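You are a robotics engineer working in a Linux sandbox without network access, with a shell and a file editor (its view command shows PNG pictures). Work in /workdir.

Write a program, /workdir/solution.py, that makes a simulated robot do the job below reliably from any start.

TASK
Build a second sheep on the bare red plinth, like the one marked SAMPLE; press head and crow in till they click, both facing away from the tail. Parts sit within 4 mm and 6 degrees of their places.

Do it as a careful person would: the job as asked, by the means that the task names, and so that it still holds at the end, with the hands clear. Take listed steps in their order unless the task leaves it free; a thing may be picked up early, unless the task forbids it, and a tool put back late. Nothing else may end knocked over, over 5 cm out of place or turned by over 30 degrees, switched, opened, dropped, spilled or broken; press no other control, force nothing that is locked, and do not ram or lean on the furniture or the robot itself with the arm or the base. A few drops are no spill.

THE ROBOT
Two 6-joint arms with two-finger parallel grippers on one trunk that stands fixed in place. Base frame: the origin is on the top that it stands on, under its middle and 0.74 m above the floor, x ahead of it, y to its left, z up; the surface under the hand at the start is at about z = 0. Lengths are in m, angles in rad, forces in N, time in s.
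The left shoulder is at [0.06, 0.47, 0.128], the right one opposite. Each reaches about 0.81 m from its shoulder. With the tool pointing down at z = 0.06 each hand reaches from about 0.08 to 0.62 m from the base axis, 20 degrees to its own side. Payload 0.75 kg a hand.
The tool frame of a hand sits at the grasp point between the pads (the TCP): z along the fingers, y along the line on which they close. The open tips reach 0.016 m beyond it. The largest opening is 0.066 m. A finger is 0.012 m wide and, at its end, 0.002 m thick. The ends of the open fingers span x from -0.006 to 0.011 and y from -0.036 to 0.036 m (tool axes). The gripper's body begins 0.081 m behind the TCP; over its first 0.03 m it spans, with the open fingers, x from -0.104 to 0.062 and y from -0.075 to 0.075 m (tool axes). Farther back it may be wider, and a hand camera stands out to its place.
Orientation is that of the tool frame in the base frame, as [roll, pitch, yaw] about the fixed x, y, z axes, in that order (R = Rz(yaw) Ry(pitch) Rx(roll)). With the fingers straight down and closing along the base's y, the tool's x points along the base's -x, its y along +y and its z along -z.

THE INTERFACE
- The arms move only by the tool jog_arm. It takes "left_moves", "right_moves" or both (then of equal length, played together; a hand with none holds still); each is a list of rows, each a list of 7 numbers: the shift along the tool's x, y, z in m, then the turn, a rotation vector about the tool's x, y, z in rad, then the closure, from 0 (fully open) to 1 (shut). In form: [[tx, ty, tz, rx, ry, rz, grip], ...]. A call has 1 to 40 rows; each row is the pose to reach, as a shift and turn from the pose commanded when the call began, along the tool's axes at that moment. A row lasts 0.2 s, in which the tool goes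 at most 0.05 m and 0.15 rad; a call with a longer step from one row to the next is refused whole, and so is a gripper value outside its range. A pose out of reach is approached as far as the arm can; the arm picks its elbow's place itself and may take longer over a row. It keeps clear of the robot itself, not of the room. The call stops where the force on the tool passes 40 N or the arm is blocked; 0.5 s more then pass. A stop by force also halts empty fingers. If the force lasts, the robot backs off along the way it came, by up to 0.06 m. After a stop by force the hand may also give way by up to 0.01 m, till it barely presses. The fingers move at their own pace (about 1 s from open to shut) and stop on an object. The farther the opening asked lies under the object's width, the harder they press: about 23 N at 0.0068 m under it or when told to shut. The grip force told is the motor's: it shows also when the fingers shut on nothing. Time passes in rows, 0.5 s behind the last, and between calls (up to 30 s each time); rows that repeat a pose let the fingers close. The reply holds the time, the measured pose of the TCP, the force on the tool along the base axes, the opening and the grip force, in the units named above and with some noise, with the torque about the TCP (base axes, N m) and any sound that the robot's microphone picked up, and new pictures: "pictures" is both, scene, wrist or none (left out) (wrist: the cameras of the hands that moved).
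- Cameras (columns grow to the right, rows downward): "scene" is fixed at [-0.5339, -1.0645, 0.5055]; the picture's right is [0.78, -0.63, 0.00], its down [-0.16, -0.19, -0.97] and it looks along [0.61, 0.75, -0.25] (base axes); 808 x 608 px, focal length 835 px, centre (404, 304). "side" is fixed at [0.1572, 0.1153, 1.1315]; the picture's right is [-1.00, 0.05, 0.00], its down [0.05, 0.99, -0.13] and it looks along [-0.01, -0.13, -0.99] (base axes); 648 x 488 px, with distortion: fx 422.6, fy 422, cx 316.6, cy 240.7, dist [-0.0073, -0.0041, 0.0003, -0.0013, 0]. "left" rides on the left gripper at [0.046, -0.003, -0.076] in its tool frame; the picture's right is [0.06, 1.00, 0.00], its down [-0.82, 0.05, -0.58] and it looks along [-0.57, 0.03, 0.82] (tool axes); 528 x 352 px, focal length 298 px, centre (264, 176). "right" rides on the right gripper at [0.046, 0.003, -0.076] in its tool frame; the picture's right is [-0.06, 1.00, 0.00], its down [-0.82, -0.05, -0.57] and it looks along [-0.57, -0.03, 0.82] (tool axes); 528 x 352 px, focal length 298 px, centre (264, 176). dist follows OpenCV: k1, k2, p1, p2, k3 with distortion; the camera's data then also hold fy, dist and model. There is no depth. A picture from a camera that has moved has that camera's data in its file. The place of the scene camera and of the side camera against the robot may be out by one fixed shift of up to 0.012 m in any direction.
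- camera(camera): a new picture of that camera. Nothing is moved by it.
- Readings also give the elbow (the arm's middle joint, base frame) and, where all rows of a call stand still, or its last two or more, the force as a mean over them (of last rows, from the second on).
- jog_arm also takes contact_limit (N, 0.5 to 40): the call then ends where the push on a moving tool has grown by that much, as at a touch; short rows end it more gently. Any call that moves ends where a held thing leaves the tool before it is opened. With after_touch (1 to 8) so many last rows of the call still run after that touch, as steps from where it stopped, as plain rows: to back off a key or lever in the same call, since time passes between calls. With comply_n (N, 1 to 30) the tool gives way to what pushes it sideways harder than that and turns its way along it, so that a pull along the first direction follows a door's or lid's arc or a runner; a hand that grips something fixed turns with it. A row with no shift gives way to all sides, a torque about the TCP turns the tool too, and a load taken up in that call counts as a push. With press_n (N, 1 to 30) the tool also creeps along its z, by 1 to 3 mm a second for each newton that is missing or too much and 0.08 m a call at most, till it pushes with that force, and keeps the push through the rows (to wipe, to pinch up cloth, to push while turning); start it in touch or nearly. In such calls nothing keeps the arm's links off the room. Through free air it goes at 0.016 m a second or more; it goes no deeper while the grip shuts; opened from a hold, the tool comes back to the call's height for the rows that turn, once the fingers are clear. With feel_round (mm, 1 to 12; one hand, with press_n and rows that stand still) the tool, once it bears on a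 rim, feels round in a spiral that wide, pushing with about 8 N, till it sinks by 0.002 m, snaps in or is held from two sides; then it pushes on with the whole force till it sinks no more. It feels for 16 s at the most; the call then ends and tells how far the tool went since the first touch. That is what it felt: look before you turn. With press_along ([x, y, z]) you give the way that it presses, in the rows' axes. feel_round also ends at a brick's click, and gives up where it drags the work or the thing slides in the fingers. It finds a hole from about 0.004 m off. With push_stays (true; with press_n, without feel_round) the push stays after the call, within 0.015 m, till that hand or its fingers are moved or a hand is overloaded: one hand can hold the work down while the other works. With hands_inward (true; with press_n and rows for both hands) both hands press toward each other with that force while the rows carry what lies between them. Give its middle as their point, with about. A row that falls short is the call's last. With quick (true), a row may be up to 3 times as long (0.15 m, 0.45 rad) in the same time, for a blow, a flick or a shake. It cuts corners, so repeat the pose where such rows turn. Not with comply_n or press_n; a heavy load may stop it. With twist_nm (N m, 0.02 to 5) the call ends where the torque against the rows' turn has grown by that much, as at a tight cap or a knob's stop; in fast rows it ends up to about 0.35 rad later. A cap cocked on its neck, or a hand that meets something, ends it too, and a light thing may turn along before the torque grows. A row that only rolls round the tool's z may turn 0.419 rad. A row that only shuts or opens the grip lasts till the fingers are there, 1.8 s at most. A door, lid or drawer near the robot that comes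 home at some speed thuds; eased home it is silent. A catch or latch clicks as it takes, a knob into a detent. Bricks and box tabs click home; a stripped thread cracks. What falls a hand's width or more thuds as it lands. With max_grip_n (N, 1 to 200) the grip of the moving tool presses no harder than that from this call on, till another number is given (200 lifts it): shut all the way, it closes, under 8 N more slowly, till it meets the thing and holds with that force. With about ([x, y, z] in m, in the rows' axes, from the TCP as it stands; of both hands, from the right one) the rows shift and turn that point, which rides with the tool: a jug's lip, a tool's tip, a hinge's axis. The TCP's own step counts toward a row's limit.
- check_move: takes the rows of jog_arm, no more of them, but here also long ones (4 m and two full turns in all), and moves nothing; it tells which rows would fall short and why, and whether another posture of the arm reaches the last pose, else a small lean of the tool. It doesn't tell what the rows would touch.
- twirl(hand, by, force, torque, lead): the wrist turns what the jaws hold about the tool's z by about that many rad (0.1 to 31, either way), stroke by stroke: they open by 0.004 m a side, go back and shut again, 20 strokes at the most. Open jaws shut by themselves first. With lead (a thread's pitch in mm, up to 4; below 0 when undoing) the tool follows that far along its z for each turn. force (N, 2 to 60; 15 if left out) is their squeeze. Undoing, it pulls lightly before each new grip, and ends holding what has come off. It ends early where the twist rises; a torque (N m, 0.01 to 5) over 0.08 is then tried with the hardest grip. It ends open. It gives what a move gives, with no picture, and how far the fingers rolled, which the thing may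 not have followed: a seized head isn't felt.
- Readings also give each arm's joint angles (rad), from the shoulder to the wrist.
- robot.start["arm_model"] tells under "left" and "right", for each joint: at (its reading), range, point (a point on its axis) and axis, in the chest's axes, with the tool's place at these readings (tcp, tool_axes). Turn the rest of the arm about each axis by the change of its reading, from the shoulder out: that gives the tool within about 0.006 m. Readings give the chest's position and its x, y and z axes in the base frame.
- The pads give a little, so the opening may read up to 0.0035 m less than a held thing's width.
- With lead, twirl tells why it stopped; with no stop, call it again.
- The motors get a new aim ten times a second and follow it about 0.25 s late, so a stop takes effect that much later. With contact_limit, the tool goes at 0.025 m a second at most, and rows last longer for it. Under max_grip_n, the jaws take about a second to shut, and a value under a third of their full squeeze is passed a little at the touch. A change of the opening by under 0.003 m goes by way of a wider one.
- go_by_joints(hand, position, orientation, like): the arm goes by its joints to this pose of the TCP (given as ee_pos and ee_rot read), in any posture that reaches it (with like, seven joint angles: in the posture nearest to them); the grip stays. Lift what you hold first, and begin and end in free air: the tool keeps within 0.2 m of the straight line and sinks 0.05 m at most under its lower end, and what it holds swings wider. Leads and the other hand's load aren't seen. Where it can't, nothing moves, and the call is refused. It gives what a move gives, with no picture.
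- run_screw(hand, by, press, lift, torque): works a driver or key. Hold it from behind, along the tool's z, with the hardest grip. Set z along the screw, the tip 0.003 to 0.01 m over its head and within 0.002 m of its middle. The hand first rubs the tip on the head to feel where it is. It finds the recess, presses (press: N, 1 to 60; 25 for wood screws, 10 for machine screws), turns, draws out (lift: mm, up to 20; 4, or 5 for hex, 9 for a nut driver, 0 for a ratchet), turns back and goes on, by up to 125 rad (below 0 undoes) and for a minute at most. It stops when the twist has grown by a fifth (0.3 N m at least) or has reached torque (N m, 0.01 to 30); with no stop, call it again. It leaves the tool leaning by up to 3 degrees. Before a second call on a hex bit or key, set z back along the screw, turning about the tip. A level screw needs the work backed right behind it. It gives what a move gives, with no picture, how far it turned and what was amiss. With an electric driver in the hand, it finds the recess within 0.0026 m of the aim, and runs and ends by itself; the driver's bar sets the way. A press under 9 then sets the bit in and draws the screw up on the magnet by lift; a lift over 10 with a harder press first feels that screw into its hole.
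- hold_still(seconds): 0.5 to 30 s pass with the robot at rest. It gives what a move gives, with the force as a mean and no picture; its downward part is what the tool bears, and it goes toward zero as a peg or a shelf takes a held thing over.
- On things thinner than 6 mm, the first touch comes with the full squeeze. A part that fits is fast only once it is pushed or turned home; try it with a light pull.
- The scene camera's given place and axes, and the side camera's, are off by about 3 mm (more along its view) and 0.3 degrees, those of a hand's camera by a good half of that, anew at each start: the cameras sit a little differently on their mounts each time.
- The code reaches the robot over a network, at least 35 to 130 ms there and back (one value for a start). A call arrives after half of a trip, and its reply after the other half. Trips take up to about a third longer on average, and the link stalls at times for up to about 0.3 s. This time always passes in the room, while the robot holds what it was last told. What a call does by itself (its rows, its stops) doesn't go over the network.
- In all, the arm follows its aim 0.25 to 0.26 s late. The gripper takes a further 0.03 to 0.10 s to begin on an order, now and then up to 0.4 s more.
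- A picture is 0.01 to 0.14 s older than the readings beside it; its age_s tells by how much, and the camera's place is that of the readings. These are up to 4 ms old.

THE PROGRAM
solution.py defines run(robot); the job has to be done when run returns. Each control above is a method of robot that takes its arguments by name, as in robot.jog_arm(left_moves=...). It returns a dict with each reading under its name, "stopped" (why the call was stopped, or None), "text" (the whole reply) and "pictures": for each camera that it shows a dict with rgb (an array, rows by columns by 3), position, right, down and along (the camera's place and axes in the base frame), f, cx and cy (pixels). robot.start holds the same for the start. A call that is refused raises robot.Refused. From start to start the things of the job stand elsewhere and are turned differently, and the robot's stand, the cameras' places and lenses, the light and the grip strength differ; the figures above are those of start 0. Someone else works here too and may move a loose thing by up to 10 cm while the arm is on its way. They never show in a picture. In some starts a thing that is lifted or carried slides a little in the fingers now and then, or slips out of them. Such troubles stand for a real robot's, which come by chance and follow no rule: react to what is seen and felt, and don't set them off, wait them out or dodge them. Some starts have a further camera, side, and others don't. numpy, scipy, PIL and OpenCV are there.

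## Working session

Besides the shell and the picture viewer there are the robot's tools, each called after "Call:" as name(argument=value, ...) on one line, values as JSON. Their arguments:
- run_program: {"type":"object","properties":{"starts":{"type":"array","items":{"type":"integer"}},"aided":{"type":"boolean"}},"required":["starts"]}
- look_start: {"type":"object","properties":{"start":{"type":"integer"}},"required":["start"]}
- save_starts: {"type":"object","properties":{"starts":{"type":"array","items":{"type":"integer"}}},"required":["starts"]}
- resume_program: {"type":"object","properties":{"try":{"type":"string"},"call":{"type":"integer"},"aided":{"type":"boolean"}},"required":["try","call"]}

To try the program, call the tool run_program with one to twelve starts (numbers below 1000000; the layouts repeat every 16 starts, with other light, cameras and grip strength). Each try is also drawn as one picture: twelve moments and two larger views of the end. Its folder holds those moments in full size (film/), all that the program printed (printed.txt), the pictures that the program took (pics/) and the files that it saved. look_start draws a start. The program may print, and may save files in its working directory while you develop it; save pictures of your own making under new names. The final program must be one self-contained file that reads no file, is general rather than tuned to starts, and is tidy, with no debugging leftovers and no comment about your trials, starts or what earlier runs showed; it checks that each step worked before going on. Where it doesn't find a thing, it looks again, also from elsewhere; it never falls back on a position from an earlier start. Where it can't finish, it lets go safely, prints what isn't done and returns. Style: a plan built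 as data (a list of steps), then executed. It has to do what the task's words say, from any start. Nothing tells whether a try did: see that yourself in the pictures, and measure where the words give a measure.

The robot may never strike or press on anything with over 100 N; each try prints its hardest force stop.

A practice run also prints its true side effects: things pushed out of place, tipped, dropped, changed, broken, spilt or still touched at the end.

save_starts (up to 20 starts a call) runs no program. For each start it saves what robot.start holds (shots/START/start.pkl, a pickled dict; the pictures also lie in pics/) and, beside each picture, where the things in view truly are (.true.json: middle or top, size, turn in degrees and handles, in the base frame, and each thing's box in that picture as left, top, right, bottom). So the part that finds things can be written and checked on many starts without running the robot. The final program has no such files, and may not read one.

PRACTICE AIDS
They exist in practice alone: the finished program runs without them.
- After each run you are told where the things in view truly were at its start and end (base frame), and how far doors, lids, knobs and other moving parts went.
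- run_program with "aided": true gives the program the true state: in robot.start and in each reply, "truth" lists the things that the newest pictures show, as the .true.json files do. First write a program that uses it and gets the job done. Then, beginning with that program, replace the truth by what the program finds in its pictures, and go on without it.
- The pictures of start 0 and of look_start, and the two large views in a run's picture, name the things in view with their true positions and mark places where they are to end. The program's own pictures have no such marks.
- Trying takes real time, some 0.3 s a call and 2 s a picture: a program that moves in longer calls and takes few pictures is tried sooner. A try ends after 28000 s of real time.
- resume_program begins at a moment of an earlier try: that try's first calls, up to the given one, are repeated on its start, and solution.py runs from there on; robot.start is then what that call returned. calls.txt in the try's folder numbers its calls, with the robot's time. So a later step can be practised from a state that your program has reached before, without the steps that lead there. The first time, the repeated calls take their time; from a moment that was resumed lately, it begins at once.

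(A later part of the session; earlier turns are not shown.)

Call:
run_program(starts=[96,97,98,99,100,101,102,103,104,105,106,107], aided=false)

```text
start 96: the program ran to its end; ended at 567 s after 363 calls; force stops 0; side effects: none; picture: runs/026_start96/film.png
truly, at the start (base frame, m): red drilled plinth middle [0.322, 0.173, 0.02], turned 179.0 degrees; black dowel leg middle [0.199, 0.366, 0.048], turned -90.0 degrees; black dowel leg middle [0.251, 0.366, 0.048], turned -90.0 degrees; black dowel leg middle [0.199, 0.314, 0.048], turned -90.0 degrees; black dowel leg middle [0.251, 0.314, 0.048], turned -90.0 degrees; woolly sheep body middle [0.4, 0.369, 0.03], turned -97.0 degrees; black sheep head middle [0.103, -0.097, 0.012], turned -7.0 degrees; wooden crow middle [0.149, 0.069, 0.009], turned 65.0 degrees; cracked chimney middle [0.265, -0.405, 0.062], turned -90.0 degrees; yellow acorn finial middle [0.317, -0.25, 0.175], turned -90.0 degrees; yellow acorn finial middle [0.224, -0.304, 0.175], turned -90.0 degrees; scrap tray middle [0.275, -0.54, 0.015], turned -90.0 degrees; leaflet middle [0.584, -0.33, 0.133], turned -90.0 degrees; round lantern roof middle [0.255, -0.25, 0.189], turned -90.0 degrees; white chimney middle [0.255, -0.25, 0.086], turned -90.0 degrees; black candle lantern middle [0.255, -0.25, 0.084], turned -90.0 degrees
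truly, at the end (base frame, m): red drilled plinth middle [0.322, 0.173, 0.02], turned 179.0 degrees; black dowel leg middle [0.291, 0.186, 0.06], turned -106.0 degrees; black dowel leg middle [0.353, 0.185, 0.06], turned -106.0 degrees; black dowel leg middle [0.291, 0.161, 0.06], turned -91.0 degrees; black dowel leg middle [0.353, 0.16, 0.06], turned -121.0 degrees; woolly sheep body middle [0.317, 0.173, 0.115], turned 179.0 degrees; black sheep head middle [0.367, 0.172, 0.162], turned 179.0 degrees; wooden crow middle [0.292, 0.173, 0.162], turned -179.0 degrees; yellow acorn finial middle [0.224, -0.304, 0.175], turned -90.0 degrees; yellow acorn finial middle [0.317, -0.25, 0.175], turned -90.0 degrees; cracked chimney middle [0.265, -0.405, 0.062], turned -90.0 degrees; round lantern roof middle [0.255, -0.25, 0.189], turned -90.0 degrees; scrap tray middle [0.275, -0.54, 0.015], turned -90.0 degrees; yellow acorn finial middle [0.224, -0.196, 0.175], turned -90.0 degrees; white chimney middle [0.255, -0.25, 0.086], turned -90.0 degrees; leaflet middle [0.584, -0.33, 0.133], turned -90.0 degrees
put the crow in place: the crow is not where it was
The second sheep is built.

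start 97: the simulator could not run this start; take another

start 98: the program ran to its end; ended at 715 s after 456 calls; force stops 0; side effects: none; picture: runs/026_start98/film.png
truly, at the start (base frame, m): red drilled plinth middle [0.37, 0.083, 0.02], turned -177.0 degrees; black dowel leg middle [0.249, 0.266, 0.048], turned -90.0 degrees; black dowel leg middle [0.301, 0.266, 0.048], turned -90.0 degrees; black dowel leg middle [0.249, 0.214, 0.048], turned -90.0 degrees; black dowel leg middle [0.301, 0.214, 0.048], turned -90.0 degrees; woolly sheep body middle [0.502, 0.234, 0.03], turned -42.0 degrees; black sheep head middle [0.21, 0.058, 0.012], turned -26.0 degrees; wooden crow middle [0.449, -0.064, 0.009], turned -97.0 degrees; yellow acorn finial middle [0.367, -0.35, 0.175], turned -90.0 degrees; yellow acorn finial middle [0.274, -0.404, 0.175], turned -90.0 degrees; round lantern roof middle [0.305, -0.35, 0.189], turned -90.0 degrees; cracked chimney middle [0.315, -0.505, 0.062], turned -90.0 degrees; white chimney middle [0.305, -0.35, 0.086], turned -90.0 degrees; yellow acorn finial middle [0.274, -0.296, 0.175], turned -90.0 degrees; black candle lantern middle [0.305, -0.35, 0.084], turned -90.0 degrees; leaflet middle [0.634, -0.43, 0.133], turned -90.0 degrees
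truly, at the end (base frame, m): red drilled plinth middle [0.37, 0.083, 0.02], turned -177.0 degrees; black dowel leg middle [0.339, 0.094, 0.06], turned -102.0 degrees; black dowel leg middle [0.401, 0.097, 0.06], turned -103.0 degrees; black dowel leg middle [0.34, 0.069, 0.06], turned -101.0 degrees; black dowel leg middle [0.402, 0.072, 0.06], turned -117.0 degrees; woolly sheep body middle [0.376, 0.083, 0.115], turned 3.0 degrees; black sheep head middle [0.326, 0.081, 0.162], turned 1.0 degrees; wooden crow middle [0.4, 0.084, 0.162], turned 3.0 degrees; yellow acorn finial middle [0.274, -0.404, 0.175], turned -90.0 degrees; yellow acorn finial middle [0.367, -0.35, 0.175], turned -90.0 degrees; round lantern roof middle [0.305, -0.35, 0.189], turned -90.0 degrees; yellow acorn finial middle [0.274, -0.296, 0.175], turned -90.0 degrees; cracked chimney middle [0.315, -0.505, 0.062], turned -90.0 degrees; white chimney middle [0.305, -0.35, 0.086], turned -90.0 degrees; black candle lantern middle [0.305, -0.35, 0.084], turned -90.0 degrees; scrap tray middle [0.325, -0.64, 0.015], turned -90.0 degrees
The second sheep is built.

start 99: the program ran to its end; ended at 550 s after 376 calls; force stops 0; side effects: none; picture: runs/026_start99/film.png
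truly, at the start (base frame, m): red drilled plinth middle [0.398, 0.064, 0.02], turned -44.0 degrees; black dowel leg middle [0.249, 0.266, 0.048], turned -90.0 degrees; black dowel leg middle [0.301, 0.266, 0.048], turned -90.0 degrees; black dowel leg middle [0.249, 0.214, 0.048], turned -90.0 degrees; black dowel leg middle [0.301, 0.214, 0.048], turned -90.0 degrees; woolly sheep body middle [0.398, 0.27, 0.03], turned 107.0 degrees; black sheep head middle [0.21, 0.097, 0.012], turned 33.0 degrees; wooden crow middle [0.412, -0.205, 0.009], turned 135.0 degrees; yellow acorn finial middle [0.274, -0.296, 0.175], turned -90.0 degrees; round lantern roof middle [0.305, -0.35, 0.189], turned -90.0 degrees; yellow acorn finial middle [0.367, -0.35, 0.175], turned -90.0 degrees; finished sample sheep middle [0.597, 0.087, 0.097], turned -101.0 degrees; black candle lantern middle [0.305, -0.35, 0.084], turned -90.0 degrees; yellow acorn finial middle [0.274, -0.404, 0.175], turned -90.0 degrees
truly, at the end (base frame, m): red drilled plinth middle [0.398, 0.064, 0.02], turned -44.0 degrees; black dowel leg middle [0.384, 0.095, 0.06], turned -90.0 degrees; black dowel leg middle [0.43, 0.052, 0.06], turned -101.0 degrees; black dowel leg middle [0.367, 0.076, 0.06], turned -75.0 degrees; black dowel leg middle [0.412, 0.034, 0.06], turned -43.0 degrees; woolly sheep body middle [0.402, 0.06, 0.115], turned -43.0 degrees; black sheep head middle [0.365, 0.095, 0.162], turned -43.0 degrees; wooden crow middle [0.42, 0.043, 0.162], turned -45.0 degrees; yellow acorn finial middle [0.274, -0.404, 0.175], turned -90.0 degrees; yellow acorn finial middle [0.367, -0.35, 0.175], turned -90.0 degrees; round lantern roof middle [0.305, -0.35, 0.189], turned -90.0 degrees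; yellow acorn finial middle [0.274, -0.296, 0.175], turned -90.0 degrees; cracked chimney middle [0.315, -0.505, 0.062], turned -90.0 degrees; black candle lantern middle [0.305, -0.35, 0.084], turned -90.0 degrees; scrap tray middle [0.325, -0.64, 0.015], turned -90.0 degrees; leaflet middle [0.634, -0.43, 0.133], turned -90.0 degrees
The second sheep is built.

start 100: the program ran to its end; ended at 599 s after 404 calls; force stops 0; side effects: none; picture: runs/026_start100/film.png
truly, at the start (base frame, m): red drilled plinth middle [0.281, 0.072, 0.02], turned -79.0 degrees; black dowel leg middle [0.249, 0.266, 0.048], turned -90.0 degrees; black dowel leg middle [0.301, 0.266, 0.048], turned -90.0 degrees; black dowel leg middle [0.249, 0.214, 0.048], turned -90.0 degrees; black dowel leg middle [0.301, 0.214, 0.048], turned -90.0 degrees; woolly sheep body middle [0.42, 0.217, 0.03], turned -105.0 degrees; black sheep head middle [0.378, 0.032, 0.012], turned -115.0 degrees; wooden crow middle [0.381, -0.259, 0.008], turned 38.0 degrees; yellow acorn finial middle [0.367, -0.35, 0.175], turned -90.0 degrees; yellow acorn finial middle [0.274, -0.404, 0.175], turned -90.0 degrees; round lantern roof middle [0.305, -0.35, 0.189], turned -90.0 degrees; cracked chimney middle [0.315, -0.505, 0.062], turned -90.0 degrees; white chimney middle [0.305, -0.35, 0.086], turned -90.0 degrees; yellow acorn finial middle [0.274, -0.296, 0.175], turned -90.0 degrees; black candle lantern middle [0.305, -0.35, 0.084], turned -90.0 degrees; leaflet middle [0.634, -0.43, 0.133], turned -90.0 degrees
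truly, at the end (base frame, m): red drilled plinth middle [0.281, 0.072, 0.02], turned -79.0 degrees; black dowel leg middle [0.274, 0.039, 0.06], turned -111.0 degrees; black dowel leg middle [0.262, 0.1, 0.06], turned -110.0 degrees; black dowel leg middle [0.298, 0.044, 0.06], turned -94.0 degrees; black dowel leg middle [0.287, 0.105, 0.06], turned -66.0 degrees; woolly sheep body middle [0.28, 0.077, 0.115], turned 100.0 degrees; black sheep head middle [0.288, 0.028, 0.162], turned 100.0 degrees; wooden crow middle [0.275, 0.101, 0.162], turned 101.0 degrees; yellow acorn finial middle [0.274, -0.404, 0.175], turned -90.0 degrees; yellow acorn finial middle [0.367, -0.35, 0.175], turned -90.0 degrees; round lantern roof middle [0.305, -0.35, 0.189], turned -90.0 degrees; yellow acorn finial middle [0.274, -0.296, 0.175], turned -90.0 degrees; cracked chimney middle [0.315, -0.505, 0.062], turned -90.0 degrees; white chimney middle [0.305, -0.35, 0.086], turned -90.0 degrees; black candle lantern middle [0.305, -0.35, 0.084], turned -90.0 degrees; scrap tray middle [0.325, -0.64, 0.015], turned -90.0 degrees
The second sheep is built.

start 101: the program ran to its end; ended at 583 s after 387 calls; force stops 0; side effects: none; picture: runs/026_start101/film.png
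truly, at the start (base frame, m): red drilled plinth middle [0.278, 0.092, 0.02], turned -3.0 degrees; black dowel leg middle [0.249, 0.266, 0.048], turned -90.0 degrees; black dowel leg middle [0.301, 0.266, 0.048], turned -90.0 degrees; black dowel leg middle [0.249, 0.214, 0.048], turned -90.0 degrees; black dowel leg middle [0.301, 0.214, 0.048], turned -90.0 degrees; woolly sheep body middle [0.491, 0.296, 0.03], turned -79.0 degrees; black sheep head middle [0.17, -0.159, 0.012], turned 1.0 degrees; wooden crow middle [0.162, 0.019, 0.009], turned -14.0 degrees; finished sample sheep middle [0.529, 0.025, 0.097], turned -73.0 degrees; yellow acorn finial middle [0.274, -0.296, 0.175], turned -90.0 degrees; round lantern roof middle [0.305, -0.35, 0.189], turned -90.0 degrees; yellow acorn finial middle [0.367, -0.35, 0.175], turned -90.0 degrees; white chimney middle [0.305, -0.35, 0.086], turned -90.0 degrees; black candle lantern middle [0.305, -0.35, 0.084], turned -90.0 degrees; yellow acorn finial middle [0.274, -0.404, 0.175], turned -90.0 degrees
truly, at the end (base frame, m): red drilled plinth middle [0.278, 0.092, 0.02], turned -3.0 degrees; black dowel leg middle [0.309, 0.103, 0.06], turned -89.0 degrees; black dowel leg middle [0.308, 0.078, 0.06], turned -134.0 degrees; black dowel leg middle [0.247, 0.106, 0.06], turned -99.0 degrees; black dowel leg middle [0.246, 0.081, 0.06], turned -103.0 degrees; woolly sheep body middle [0.272, 0.093, 0.115], turned 178.0 degrees; black sheep head middle [0.323, 0.09, 0.162], turned 175.0 degrees; wooden crow middle [0.248, 0.094, 0.162], turned 177.0 degrees; yellow acorn finial middle [0.274, -0.404, 0.175], turned -90.0 degrees; yellow acorn finial middle [0.367, -0.35, 0.175], turned -90.0 degrees; round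 lantern roof middle [0.305, -0.35, 0.189], turned -90.0 degrees; yellow acorn finial middle [0.274, -0.296, 0.175], turned -90.0 degrees; cracked chimney middle [0.315, -0.505, 0.062], turned -90.0 degrees; white chimney middle [0.305, -0.35, 0.086], turned -90.0 degrees; black candle lantern middle [0.305, -0.35, 0.084], turned -90.0 degrees; scrap tray middle [0.325, -0.64, 0.015], turned -90.0 degrees
put the crow in place: the right arm was stopped: stopped in row 10 (right hand): the held thing left the tool; the commanded pose is now the measured one
The second sheep is built.

start 102: the program ran to its end; ended at 600 s after 401 calls; force stops 0; side effects: none; picture: runs/026_start102/film.png
truly, at the start (base frame, m): red drilled plinth middle [0.403, 0.052, 0.02], turned 53.0 degrees; black dowel leg middle [0.249, 0.266, 0.048], turned -90.0 degrees; black dowel leg middle [0.301, 0.266, 0.048], turned -90.0 degrees; black dowel leg middle [0.249, 0.214, 0.048], turned -90.0 degrees; black dowel leg middle [0.301, 0.214, 0.048], turned -90.0 degrees; woolly sheep body middle [0.312, 0.334, 0.03], turned -163.0 degrees; black sheep head middle [0.167, -0.036, 0.012], turned -3.0 degrees; wooden crow middle [0.422, -0.152, 0.009], turned -3.0 degrees; yellow acorn finial middle [0.367, -0.35, 0.175], turned -90.0 degrees; yellow acorn finial middle [0.274, -0.404, 0.175], turned -90.0 degrees; round lantern roof middle [0.305, -0.35, 0.189], turned -90.0 degrees; cracked chimney middle [0.315, -0.505, 0.062], turned -90.0 degrees; white chimney middle [0.305, -0.35, 0.086], turned -90.0 degrees; yellow acorn finial middle [0.274, -0.296, 0.175], turned -90.0 degrees; black candle lantern middle [0.305, -0.35, 0.084], turned -90.0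 degrees; leaflet middle [0.634, -0.43, 0.133], turned -90.0 degrees
truly, at the end (base frame, m): red drilled plinth middle [0.403, 0.052, 0.02], turned 53.0 degrees; black dowel leg middle [0.411, 0.084, 0.06], turned -158.0 degrees; black dowel leg middle [0.431, 0.069, 0.06], turned 176.0 degrees; black dowel leg middle [0.374, 0.035, 0.06], turned -97.0 degrees; black dowel leg middle [0.394, 0.02, 0.06], turned -95.0 degrees; woolly sheep body middle [0.4, 0.047, 0.115], turned -127.0 degrees; black sheep head middle [0.43, 0.088, 0.162], turned -125.0 degrees; wooden crow middle [0.385, 0.028, 0.162], turned -127.0 degrees; yellow acorn finial middle [0.274, -0.404, 0.175], turned -90.0 degrees; yellow acorn finial middle [0.367, -0.35, 0.175], turned -90.0 degrees; round lantern roof middle [0.305, -0.35, 0.189], turned -90.0 degrees; yellow acorn finial middle [0.274, -0.296, 0.175], turned -90.0 degrees; cracked chimney middle [0.315, -0.505, 0.062], turned -90.0 degrees; white chimney middle [0.305, -0.35, 0.086], turned -90.0 degrees; black candle lantern middle [0.305, -0.35, 0.084], turned -90.0 degrees; scrap tray middle [0.325, -0.64, 0.015], turned -90.0 degrees
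The second sheep is built.

start 103: the program ran to its end; ended at 649 s after 440 calls; force stops 0; side effects: none; picture: runs/026_start103/film.png
truly, at the start (base frame, m): red drilled plinth middle [0.386, 0.063, 0.02], turned 101.0 degrees; black dowel leg middle [0.249, 0.316, 0.048], turned -90.0 degrees; black dowel leg middle [0.301, 0.316, 0.048], turned -90.0 degrees; black dowel leg middle [0.249, 0.264, 0.048], turned -90.0 degrees; black dowel leg middle [0.301, 0.264, 0.048], turned -90.0 degrees; woolly sheep body middle [0.233, 0.144, 0.03], turned 90.0 degrees; black sheep head middle [0.197, -0.073, 0.012], turned 120.0 degrees; wooden crow middle [0.466, -0.07, 0.009], turned 167.0 degrees; yellow acorn finial middle [0.274, -0.246, 0.175], turned -90.0 degrees; round lantern roof middle [0.305, -0.3, 0.189], turned -90.0 degrees; yellow acorn finial middle [0.367, -0.3, 0.175], turned -90.0 degrees; white chimney middle [0.305, -0.3, 0.086], turned -90.0 degrees; finished sample sheep middle [0.546, 0.095, 0.097], turned -87.0 degrees; yellow acorn finial middle [0.274, -0.354, 0.175], turned -90.0 degrees; black candle lantern middle [0.305, -0.3, 0.084], turned -90.0 degrees
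truly, at the end (base frame, m): red drilled plinth middle [0.386, 0.063, 0.02], turned 101.0 degrees; black dowel leg middle [0.392, 0.095, 0.06], turned -91.0 degrees; black dowel leg middle [0.404, 0.035, 0.06], turned -90.0 degrees; black dowel leg middle [0.367, 0.091, 0.06], turned -78.0 degrees; black dowel leg middle [0.379, 0.03, 0.06], turned -77.0 degrees; woolly sheep body middle [0.387, 0.057, 0.115], turned -79.0 degrees; black sheep head middle [0.377, 0.107, 0.162], turned -79.0 degrees; wooden crow middle [0.392, 0.033, 0.162], turned -79.0 degrees; yellow acorn finial middle [0.274, -0.354, 0.175], turned -90.0 degrees; yellow acorn finial middle [0.367, -0.3, 0.175], turned -90.0 degrees; round lantern roof middle [0.305, -0.3, 0.189], turned -90.0 degrees; cracked chimney middle [0.315, -0.455, 0.062], turned -90.0 degrees; yellow acorn finial middle [0.274, -0.246, 0.175], turned -90.0 degrees; white chimney middle [0.305, -0.3, 0.086], turned -90.0 degrees; scrap tray middle [0.325, -0.59, 0.015], turned -90.0 degrees; black candle lantern middle [0.305, -0.3, 0.084], turned -90.0 degrees
The second sheep is built.

start 104: the program ran to its end; ended at 557 s after 382 calls; force stops 0; side effects: none; picture: runs/026_start104/film.png
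truly, at the start (base frame, m): red drilled plinth middle [0.274, 0.186, 0.02], turned 97.0 degrees; black dowel leg middle [0.199, 0.366, 0.048], turned -90.0 degrees; black dowel leg middle [0.251, 0.366, 0.048], turned -90.0 degrees; black dowel leg middle [0.199, 0.314, 0.048], turned -90.0 degrees; black dowel leg middle [0.251, 0.314, 0.048], turned -90.0 degrees; woolly sheep body middle [0.366, 0.407, 0.03], turned 75.0 degrees; black sheep head middle [0.103, 0.049, 0.012], turned -46.0 degrees; wooden crow middle [0.281, -0.077, 0.014], turned 108.0 degrees; cracked chimney middle [0.265, -0.405, 0.062], turned -90.0 degrees; yellow acorn finial middle [0.317, -0.25, 0.175], turned -90.0 degrees; yellow acorn finial middle [0.224, -0.304, 0.175], turned -90.0 degrees; scrap tray middle [0.275, -0.54, 0.015], turned -90.0 degrees; leaflet middle [0.584, -0.33, 0.133], turned -90.0 degrees; round lantern roof middle [0.255, -0.25, 0.189], turned -90.0 degrees; white chimney middle [0.255, -0.25, 0.086], turned -90.0 degrees; black candle lantern middle [0.255, -0.25, 0.084], turned -90.0 degrees
truly, at the end (base frame, m): red drilled plinth middle [0.274, 0.186, 0.02], turned 97.0 degrees; black dowel leg middle [0.258, 0.215, 0.06], turned -95.0 degrees; black dowel leg middle [0.283, 0.218, 0.06], turned -117.0 degrees; black dowel leg middle [0.265, 0.154, 0.06], turned -97.0 degrees; black dowel leg middle [0.29, 0.157, 0.06], turned -97.0 degrees; woolly sheep body middle [0.274, 0.191, 0.115], turned 97.0 degrees; black sheep head middle [0.279, 0.141, 0.162], turned 96.0 degrees; wooden crow middle [0.271, 0.216, 0.162], turned 96.0 degrees; yellow acorn finial middle [0.224, -0.304, 0.175], turned -90.0 degrees; yellow acorn finial middle [0.317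, -0.25, 0.175], turned -90.0 degrees; cracked chimney middle [0.265, -0.405, 0.062], turned -90.0 degrees; round lantern roof middle [0.255, -0.25, 0.189], turned -90.0 degrees; scrap tray middle [0.275, -0.54, 0.015], turned -90.0 degrees; yellow acorn finial middle [0.224, -0.196, 0.175], turned -90.0 degrees; white chimney middle [0.255, -0.25, 0.086], turned -90.0 degrees; black candle lantern middle [0.255, -0.25, 0.084], turned -90.0 degrees
put the body in place: the body is not where it was
The second sheep is built.

start 105: the program ran to its end; ended at 617 s after 401 calls; force stops 0; side effects: none; picture: runs/026_start105/film.png
truly, at the start (base frame, m): red drilled plinth middle [0.227, 0.066, 0.02], turned 176.0 degrees; black dowel leg middle [0.249, 0.316, 0.048], turned -90.0 degrees; black dowel leg middle [0.301, 0.316, 0.048], turned -90.0 degrees; black dowel leg middle [0.249, 0.264, 0.048], turned -90.0 degrees; black dowel leg middle [0.301, 0.264, 0.048], turned -90.0 degrees; woolly sheep body middle [0.435, 0.203, 0.03], turned -60.0 degrees; black sheep head middle [0.204, 0.249, 0.012], turned 144.0 degrees; wooden crow middle [0.212, -0.077, 0.008], turned 63.0 degrees; cracked chimney middle [0.315, -0.455, 0.062], turned -90.0 degrees; yellow acorn finial middle [0.274, -0.354, 0.175], turned -90.0 degrees; yellow acorn finial middle [0.367, -0.3, 0.175], turned -90.0 degrees; round lantern roof middle [0.305, -0.3, 0.189], turned -90.0 degrees; white chimney middle [0.305, -0.3, 0.086], turned -90.0 degrees; scrap tray middle [0.325, -0.59, 0.015], turned -90.0 degrees; yellow acorn finial middle [0.274, -0.246, 0.175], turned -90.0 degrees; black candle lantern middle [0.305, -0.3, 0.084], turned -90.0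 degrees
truly, at the end (base frame, m): red drilled plinth middle [0.227, 0.066, 0.02], turned 176.0 degrees; black dowel leg middle [0.197, 0.08, 0.06], turned -127.0 degrees; black dowel leg middle [0.259, 0.077, 0.06], turned -127.0 degrees; black dowel leg middle [0.195, 0.055, 0.06], turned -81.0 degrees; black dowel leg middle [0.257, 0.052, 0.06], turned -45.0 degrees; woolly sheep body middle [0.232, 0.065, 0.115], turned -3.0 degrees; black sheep head middle [0.182, 0.069, 0.162], turned -6.0 degrees; wooden crow middle [0.257, 0.064, 0.162], turned -3.0 degrees; yellow acorn finial middle [0.274, -0.354, 0.175], turned -90.0 degrees; yellow acorn finial middle [0.367, -0.3, 0.175], turned -90.0 degrees; round lantern roof middle [0.305, -0.3, 0.189], turned -90.0 degrees; cracked chimney middle [0.315, -0.455, 0.062], turned -90.0 degrees; yellow acorn finial middle [0.274, -0.246, 0.175], turned -90.0 degrees; white chimney middle [0.305, -0.3, 0.086], turned -90.0 degrees; scrap tray middle [0.325, -0.59, 0.015], turned -90.0 degrees; black candle lantern middle [0.305, -0.3, 0.084], turned -90.0 degrees
The second sheep is built.

start 106: the program ran to its end; ended at 620 s after 432 calls; force stops 0; side effects: none; picture: runs/026_start106/film.png
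truly, at the start (base frame, m): red drilled plinth middle [0.154, 0.084, 0.02], turned 0.0 degrees; black dowel leg middle [0.249, 0.316, 0.048], turned -90.0 degrees; black dowel leg middle [0.301, 0.316, 0.048], turned -90.0 degrees; black dowel leg middle [0.249, 0.264, 0.048], turned -90.0 degrees; black dowel leg middle [0.301, 0.264, 0.048], turned -90.0 degrees; woolly sheep body middle [0.442, 0.113, 0.03], turned -87.0 degrees; black sheep head middle [0.427, -0.09, 0.018], turned 96.0 degrees; wooden crow middle [0.286, 0.072, 0.009], turned 85.0 degrees; cracked chimney middle [0.315, -0.455, 0.062], turned -90.0 degrees; yellow acorn finial middle [0.274, -0.354, 0.175], turned -90.0 degrees; yellow acorn finial middle [0.367, -0.3, 0.175], turned -90.0 degrees; round lantern roof middle [0.305, -0.3, 0.189], turned -90.0 degrees; white chimney middle [0.305, -0.3, 0.086], turned -90.0 degrees; scrap tray middle [0.325, -0.59, 0.015], turned -90.0 degrees; yellow acorn finial middle [0.274, -0.246, 0.175], turned -90.0 degrees; black candle lantern middle [0.305, -0.3, 0.084], turned -90.0 degrees
truly, at the end (base frame, m): red drilled plinth middle [0.153, 0.084, 0.02], turned 0.0 degrees; black dowel leg middle [0.122, 0.097, 0.06], turned -146.0 degrees; black dowel leg middle [0.185, 0.097, 0.06], turned -129.0 degrees; black dowel leg middle [0.122, 0.072, 0.06], turned -123.0 degrees; black dowel leg middle [0.185, 0.071, 0.06], turned -167.0 degrees; woolly sheep body middle [0.148, 0.084, 0.115], turned -180.0 degrees; black sheep head middle [0.199, 0.084, 0.162], turned -179.0 degrees; wooden crow middle [0.124, 0.084, 0.162], turned 178.0 degrees; yellow acorn finial middle [0.274, -0.354, 0.175], turned -90.0 degrees; yellow acorn finial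 middle [0.367, -0.3, 0.175], turned -90.0 degrees; round lantern roof middle [0.305, -0.3, 0.189], turned -90.0 degrees; cracked chimney middle [0.315, -0.455, 0.062], turned -90.0 degrees; yellow acorn finial middle [0.274, -0.246, 0.175], turned -90.0 degrees; white chimney middle [0.305, -0.3, 0.086], turned -90.0 degrees; scrap tray middle [0.325, -0.59, 0.015], turned -90.0 degrees; black candle lantern middle [0.305, -0.3, 0.084], turned -90.0 degrees
The second sheep is built.

start 107: the program ran to its end; ended at 683 s after 449 calls; force stops 0; side effects: none; picture: runs/026_start107/film.png
truly, at the start (base frame, m): red drilled plinth middle [0.189, 0.092, 0.02], turned 90.0 degrees; black dowel leg middle [0.249, 0.266, 0.048], turned -90.0 degrees; black dowel leg middle [0.301, 0.266, 0.048], turned -90.0 degrees; black dowel leg middle [0.249, 0.214, 0.048], turned -90.0 degrees; black dowel leg middle [0.301, 0.214, 0.048], turned -90.0 degrees; woolly sheep body middle [0.46, 0.244, 0.03], turned -169.0 degrees; black sheep head middle [0.297, 0.009, 0.012], turned 165.0 degrees; wooden crow middle [0.392, 0.128, 0.008], turned 33.0 degrees; yellow acorn finial middle [0.274, -0.296, 0.175], turned -90.0 degrees; finished sample sheep middle [0.592, 0.058, 0.097], turned -79.0 degrees; round lantern roof middle [0.305, -0.35, 0.189], turned -90.0 degrees; yellow acorn finial middle [0.367, -0.35, 0.175], turned -90.0 degrees; white chimney middle [0.305, -0.35, 0.086], turned -90.0 degrees; black candle lantern middle [0.305, -0.35, 0.084], turned -90.0 degrees; yellow acorn finial middle [0.274, -0.404, 0.175], turned -90.0 degrees
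truly, at the end (base frame, m): red drilled plinth middle [0.189, 0.092, 0.02], turned 90.0 degrees; black dowel leg middle [0.177, 0.061, 0.06], turned -124.0 degrees; black dowel leg middle [0.177, 0.123, 0.06], turned -123.0 degrees; black dowel leg middle [0.202, 0.061, 0.06], turned -102.0 degrees; black dowel leg middle [0.202, 0.123, 0.06], turned -136.0 degrees; woolly sheep body middle [0.189, 0.097, 0.115], turned 90.0 degrees; black sheep head middle [0.189, 0.047, 0.162], turned 90.0 degrees; wooden crow middle [0.189, 0.122, 0.162], turned 89.0 degrees; yellow acorn finial middle [0.274, -0.404, 0.175], turned -90.0 degrees; yellow acorn finial middle [0.367, -0.35, 0.175], turned -90.0 degrees; round lantern roof middle [0.305, -0.35, 0.189], turned -90.0 degrees; yellow acorn finial middle [0.274, -0.296, 0.175], turned -90.0 degrees; cracked chimney middle [0.315, -0.505, 0.062], turned -90.0 degrees; white chimney middle [0.305, -0.35, 0.086], turned -90.0 degrees; black candle lantern middle [0.305, -0.35, 0.084], turned -90.0 degrees; scrap tray middle [0.325, -0.64, 0.015], turned -90.0 degrees
The second sheep is built.
```

```bash
cd /workdir; export OMP_NUM_THREADS=1; cp solution.py solution_v10.py; ls runs/026_start96; head -3 runs/026_start96/calls.txt | cut -c1-200; grep -il 'snap' runs/026_start96/*.txt; cd ex; python rp.py 025_start80 290 297 3
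```

```text
calls.txt
film
film.png
pics
printed.txt
solution.py
1 0.8 s go_by_joints
2 1.7 s jog_arm
3 4.6 s jog_arm
c290 crow s=0.78/294 m=0.78 [0.3 0.  0.7] [-0.5  0.5  0.2]
c297 crow s=0.23/45 m=0.17 [ 0.1 -4.   0.7] [-2.6  1.3  1.2]
```

View /workdir/runs/026_start101/film.png

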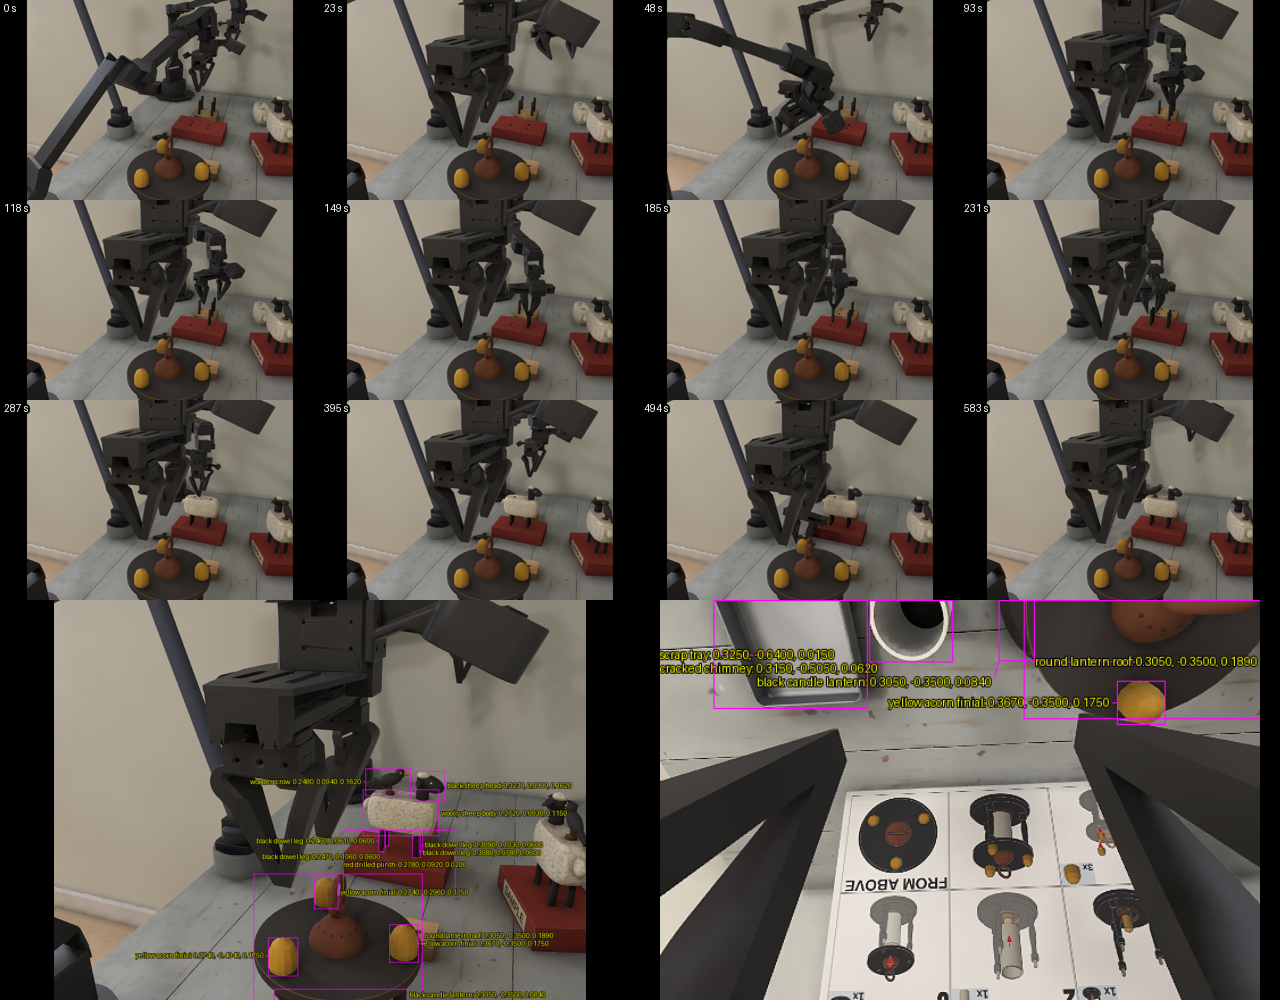

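View /workdir/v/a.png

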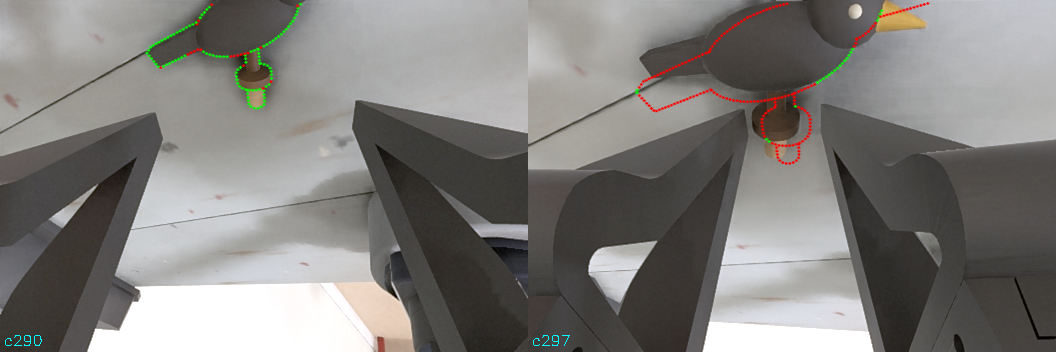

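Call:
run_program(starts=[108,109,110,113,127], aided=false)

```text
start 108: the program ran to its end; ended at 621 s after 415 calls; force stops 0; side effects: none; picture: runs/027_start108/film.png
truly, at the start (base frame, m): red drilled plinth middle [0.413, 0.286, 0.02], turned 180.0 degrees; black dowel leg middle [0.249, 0.266, 0.048], turned -90.0 degrees; black dowel leg middle [0.301, 0.266, 0.048], turned -90.0 degrees; black dowel leg middle [0.249, 0.214, 0.048], turned -90.0 degrees; black dowel leg middle [0.301, 0.214, 0.048], turned -90.0 degrees; woolly sheep body middle [0.339, 0.024, 0.03], turned -71.0 degrees; black sheep head middle [0.312, -0.142, 0.041], turned -108.0 degrees; wooden crow middle [0.172, 0.134, 0.008], turned 94.0 degrees; yellow acorn finial middle [0.274, -0.296, 0.175], turned -90.0 degrees; finished sample sheep middle [0.58, -0.038, 0.097], turned -87.0 degrees; round lantern roof middle [0.305, -0.35, 0.189], turned -90.0 degrees; yellow acorn finial middle [0.367, -0.35, 0.175], turned -90.0 degrees; white chimney middle [0.305, -0.35, 0.086], turned -90.0 degrees; black candle lantern middle [0.305, -0.35, 0.084], turned -90.0 degrees; yellow acorn finial middle [0.274, -0.404, 0.175], turned -90.0 degrees
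truly, at the end (base frame, m): red drilled plinth middle [0.413, 0.286, 0.02], turned 180.0 degrees; black dowel leg middle [0.382, 0.274, 0.06], turned -80.0 degrees; black dowel leg middle [0.382, 0.299, 0.06], turned -81.0 degrees; black dowel leg middle [0.444, 0.273, 0.06], turned -125.0 degrees; black dowel leg middle [0.444, 0.298, 0.06], turned -57.0 degrees; woolly sheep body middle [0.418, 0.286, 0.115], turned -1.0 degrees; black sheep head middle [0.368, 0.287, 0.162], turned -3.0 degrees; wooden crow middle [0.443, 0.286, 0.162], turned 0.0 degrees; yellow acorn finial middle [0.274, -0.404, 0.175], turned -90.0 degrees; yellow acorn finial middle [0.367, -0.35, 0.175], turned -90.0 degrees; round lantern roof middle [0.305, -0.35, 0.189], turned -90.0 degrees; yellow acorn finial middle [0.274, -0.296, 0.175], turned -90.0 degrees; cracked chimney middle [0.315, -0.505, 0.062], turned -90.0 degrees; white chimney middle [0.305, -0.35, 0.086], turned -90.0 degrees; black candle lantern middle [0.305, -0.35, 0.084], turned -90.0 degrees; scrap tray middle [0.325, -0.64, 0.015], turned -90.0 degrees
lay the head ready: the fingers shut to 22 mm on the head
The second sheep is built.

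start 109: the program ran to its end; ended at 537 s after 386 calls; force stops 0; side effects: none; picture: runs/027_start109/film.png
truly, at the start (base frame, m): red drilled plinth middle [0.357, 0.107, 0.02], turned -172.0 degrees; black dowel leg middle [0.249, 0.266, 0.048], turned -90.0 degrees; black dowel leg middle [0.301, 0.266, 0.048], turned -90.0 degrees; black dowel leg middle [0.249, 0.214, 0.048], turned -90.0 degrees; black dowel leg middle [0.301, 0.214, 0.048], turned -90.0 degrees; woolly sheep body middle [0.551, 0.191, 0.03], turned 148.0 degrees; black sheep head middle [0.186, -0.207, 0.012], turned -64.0 degrees; wooden crow middle [0.399, -0.141, 0.009], turned 0.0 degrees; yellow acorn finial middle [0.367, -0.35, 0.175], turned -90.0 degrees; yellow acorn finial middle [0.274, -0.404, 0.175], turned -90.0 degrees; round lantern roof middle [0.305, -0.35, 0.189], turned -90.0 degrees; cracked chimney middle [0.315, -0.505, 0.062], turned -90.0 degrees; white chimney middle [0.305, -0.35, 0.086], turned -90.0 degrees; yellow acorn finial middle [0.274, -0.296, 0.175], turned -90.0 degrees; black candle lantern middle [0.305, -0.35, 0.084], turned -90.0 degrees; leaflet middle [0.634, -0.43, 0.133], turned -90.0 degrees
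truly, at the end (base frame, m): red drilled plinth middle [0.357, 0.107, 0.02], turned -172.0 degrees; black dowel leg middle [0.324, 0.115, 0.06], turned -98.0 degrees; black dowel leg middle [0.385, 0.124, 0.06], turned -95.0 degrees; black dowel leg middle [0.327, 0.091, 0.06], turned -95.0 degrees; black dowel leg middle [0.389, 0.099, 0.06], turned -125.0 degrees; woolly sheep body middle [0.351, 0.107, 0.115], turned -172.0 degrees; black sheep head middle [0.401, 0.113, 0.162], turned -171.0 degrees; wooden crow middle [0.327, 0.103, 0.162], turned -174.0 degrees; yellow acorn finial middle [0.274, -0.404, 0.175], turned -90.0 degrees; yellow acorn finial middle [0.367, -0.35, 0.175], turned -90.0 degrees; round lantern roof middle [0.305, -0.35, 0.189], turned -90.0 degrees; yellow acorn finial middle [0.274, -0.296, 0.175], turned -90.0 degrees; cracked chimney middle [0.315, -0.505, 0.062], turned -90.0 degrees; white chimney middle [0.305, -0.35, 0.086], turned -90.0 degrees; black candle lantern middle [0.305, -0.35, 0.084], turned -90.0 degrees; scrap tray middle [0.325, -0.64, 0.015], turned -90.0 degrees
The second sheep is built.

start 110: the program ran to its end; ended at 604 s after 429 calls; force stops 0; side effects: none; picture: runs/027_start110/film.png
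truly, at the start (base frame, m): red drilled plinth middle [0.133, 0.256, 0.02], turned 82.0 degrees; black dowel leg middle [0.249, 0.366, 0.048], turned -90.0 degrees; black dowel leg middle [0.301, 0.366, 0.048], turned -90.0 degrees; black dowel leg middle [0.249, 0.314, 0.048], turned -90.0 degrees; black dowel leg middle [0.301, 0.314, 0.048], turned -90.0 degrees; woolly sheep body middle [0.423, 0.208, 0.03], turned 54.0 degrees; black sheep head middle [0.186, 0.037, 0.012], turned 45.0 degrees; wooden crow middle [0.303, -0.109, 0.009], turned -18.0 degrees; cracked chimney middle [0.315, -0.405, 0.062], turned -90.0 degrees; yellow acorn finial middle [0.274, -0.304, 0.175], turned -90.0 degrees; scrap tray middle [0.325, -0.54, 0.015], turned -90.0 degrees; yellow acorn finial middle [0.367, -0.25, 0.175], turned -90.0 degrees; round lantern roof middle [0.305, -0.25, 0.189], turned -90.0 degrees; white chimney middle [0.305, -0.25, 0.086], turned -90.0 degrees; leaflet middle [0.634, -0.33, 0.133], turned -90.0 degrees; black candle lantern middle [0.305, -0.25, 0.084], turned -90.0 degrees
truly, at the end (base frame, m): red drilled plinth middle [0.133, 0.256, 0.02], turned 82.0 degrees; black dowel leg middle [0.149, 0.285, 0.06], turned -131.0 degrees; black dowel leg middle [0.141, 0.223, 0.06], turned -145.0 degrees; black dowel leg middle [0.124, 0.288, 0.06], turned -131.0 degrees; black dowel leg middle [0.116, 0.227, 0.06], turned -86.0 degrees; woolly sheep body middle [0.133, 0.261, 0.115], turned 82.0 degrees; black sheep head middle [0.126, 0.211, 0.163], turned 82.0 degrees; wooden crow middle [0.136, 0.285, 0.162], turned 81.0 degrees; yellow acorn finial middle [0.274, -0.304, 0.175], turned -90.0 degrees; yellow acorn finial middle [0.367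, -0.25, 0.175], turned -90.0 degrees; cracked chimney middle [0.315, -0.405, 0.062], turned -90.0 degrees; round lantern roof middle [0.305, -0.25, 0.189], turned -90.0 degrees; yellow acorn finial middle [0.274, -0.196, 0.175], turned -90.0 degrees; white chimney middle [0.305, -0.25, 0.086], turned -90.0 degrees; scrap tray middle [0.325, -0.54, 0.015], turned -90.0 degrees; black candle lantern middle [0.305, -0.25, 0.084], turned -90.0 degrees
put the crow in place: the left arm was stopped: stopped in row 3 (left hand): the held thing left the tool; the commanded pose is now the measured one
The second sheep is built.

start 113: the program ran to its end; ended at 718 s after 459 calls; force stops 0; side effects: none; picture: runs/027_start113/film.png
truly, at the start (base frame, m): red drilled plinth middle [0.181, 0.054, 0.02], turned 76.0 degrees; black dowel leg middle [0.199, 0.266, 0.048], turned -90.0 degrees; black dowel leg middle [0.251, 0.266, 0.048], turned -90.0 degrees; black dowel leg middle [0.199, 0.214, 0.048], turned -90.0 degrees; black dowel leg middle [0.251, 0.214, 0.048], turned -90.0 degrees; woolly sheep body middle [0.258, 0.397, 0.03], turned 32.0 degrees; black sheep head middle [0.244, -0.067, 0.021], turned 135.0 degrees; wooden crow middle [0.308, -0.193, 0.008], turned -57.0 degrees; yellow acorn finial middle [0.225, -0.296, 0.175], turned -87.0 degrees; finished sample sheep middle [0.548, 0.072, 0.097], turned -100.0 degrees; yellow acorn finial middle [0.321, -0.345, 0.175], turned -87.0 degrees; round lantern roof middle [0.259, -0.348, 0.189], turned -87.0 degrees; black candle lantern middle [0.259, -0.348, 0.084], turned -87.0 degrees; yellow acorn finial middle [0.231, -0.403, 0.175], turned -87.0 degrees
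truly, at the end (base frame, m): red drilled plinth middle [0.181, 0.054, 0.02], turned 76.0 degrees; black dowel leg middle [0.176, 0.087, 0.06], turned -99.0 degrees; black dowel leg middle [0.2, 0.081, 0.06], turned -129.0 degrees; black dowel leg middle [0.161, 0.027, 0.06], turned -134.0 degrees; black dowel leg middle [0.185, 0.021, 0.06], turned -116.0 degrees; woolly sheep body middle [0.182, 0.059, 0.115], turned 76.0 degrees; black sheep head middle [0.17, 0.011, 0.162], turned 77.0 degrees; wooden crow middle [0.188, 0.083, 0.162], turned 76.0 degrees; yellow acorn finial middle [0.231, -0.403, 0.175], turned -87.0 degrees; yellow acorn finial middle [0.321, -0.345, 0.175], turned -87.0 degrees; round lantern roof middle [0.259, -0.348, 0.189], turned -87.0 degrees; yellow acorn finial middle [0.225, -0.296, 0.175], turned -87.0 degrees; cracked chimney middle [0.265, -0.505, 0.062], turned -89.0 degrees; black candle lantern middle [0.259, -0.348, 0.084], turned -87.0 degrees; leaflet middle [0.584, -0.43, 0.133], turned -90.0 degrees; scrap tray middle [0.275, -0.64, 0.015], turned -90.0 degrees
put leg 4 in place: the leg did not enter its hole
put the crow in place: the right arm was stopped: stopped in row 9 (right hand): the held thing left the tool; the commanded pose is now the measured one
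The second sheep is built.

start 127: the program ran to its end; ended at 515 s after 366 calls; force stops 0; side effects: none; picture: runs/027_start127/film.png
truly, at the start (base frame, m): red drilled plinth middle [0.375, 0.105, 0.02], turned 25.0 degrees; black dowel leg middle [0.249, 0.266, 0.048], turned -90.0 degrees; black dowel leg middle [0.301, 0.266, 0.048], turned -90.0 degrees; black dowel leg middle [0.249, 0.214, 0.048], turned -90.0 degrees; black dowel leg middle [0.301, 0.214, 0.048], turned -90.0 degrees; woolly sheep body middle [0.467, 0.279, 0.03], turned -173.0 degrees; black sheep head middle [0.155, 0.189, 0.012], turned -167.0 degrees; wooden crow middle [0.187, -0.166, 0.009], turned 70.0 degrees; round lantern roof middle [0.305, -0.35, 0.189], turned -90.0 degrees; yellow acorn finial middle [0.274, -0.296, 0.175], turned -90.0 degrees; black candle lantern middle [0.305, -0.35, 0.084], turned -90.0 degrees; leaflet middle [0.634, -0.43, 0.133], turned -90.0 degrees; scrap tray middle [0.325, -0.64, 0.015], turned -90.0 degrees
truly, at the end (base frame, m): red drilled plinth middle [0.375, 0.105, 0.02], turned 25.0 degrees; black dowel leg middle [0.341, 0.103, 0.06], turned -100.0 degrees; black dowel leg middle [0.398, 0.129, 0.06], turned -98.0 degrees; black dowel leg middle [0.352, 0.081, 0.06], turned -99.0 degrees; black dowel leg middle [0.408, 0.106, 0.06], turned -96.0 degrees; woolly sheep body middle [0.37, 0.103, 0.115], turned -155.0 degrees; black sheep head middle [0.416, 0.123, 0.162], turned -158.0 degrees; wooden crow middle [0.347, 0.092, 0.162], turned -155.0 degrees; yellow acorn finial middle [0.367, -0.35, 0.175], turned -90.0 degrees; round lantern roof middle [0.305, -0.35, 0.189], turned -90.0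 degrees; yellow acorn finial middle [0.274, -0.296, 0.175], turned -90.0 degrees; cracked chimney middle [0.315, -0.505, 0.062], turned -90.0 degrees; white chimney middle [0.305, -0.35, 0.086], turned -90.0 degrees; black candle lantern middle [0.305, -0.35, 0.084], turned -90.0 degrees; scrap tray middle [0.325, -0.64, 0.015], turned -90.0 degrees; leaflet middle [0.634, -0.43, 0.133], turned -90.0 degrees
The second sheep is built.
```

```bash
cd /workdir; cmp solution.py runs/027_start113/solution.py && cmp solution.py runs/026_start96/solution.py && echo same; grep -nE '[^._a-z]open\(|pickle|truth|np\.load|imread|imwrite' solution.py; grep -n 'print(' solution.py; cat runs/02[67]_*/printed.txt | cut -c1-110 | sort | uniq -c
```

```text
same
827:    def open(self, gap=WIDE):
2059:            print("Not done:", "; ".join(s.text for s in plan[plan.index(step):-1] or [step]))
2069:            print(f"{step.text}: {setback}")
2071:    print("The second sheep is built.")
     16 The second sheep is built.
      1 lay the head ready: the fingers shut to 22 mm on the head
      1 put leg 4 in place: the leg did not enter its hole
      1 put the body in place: the body is not where it was
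      1 put the crow in place: the crow is not where it was
      1 put the crow in place: the left arm was stopped: stopped in row 3 (left hand): the held thing left the tool; t
      1 put the crow in place: the right arm was stopped: stopped in row 10 (right hand): the held thing left the tool
      1 put the crow in place: the right arm was stopped: stopped in row 9 (right hand): the held thing left the tool;
```

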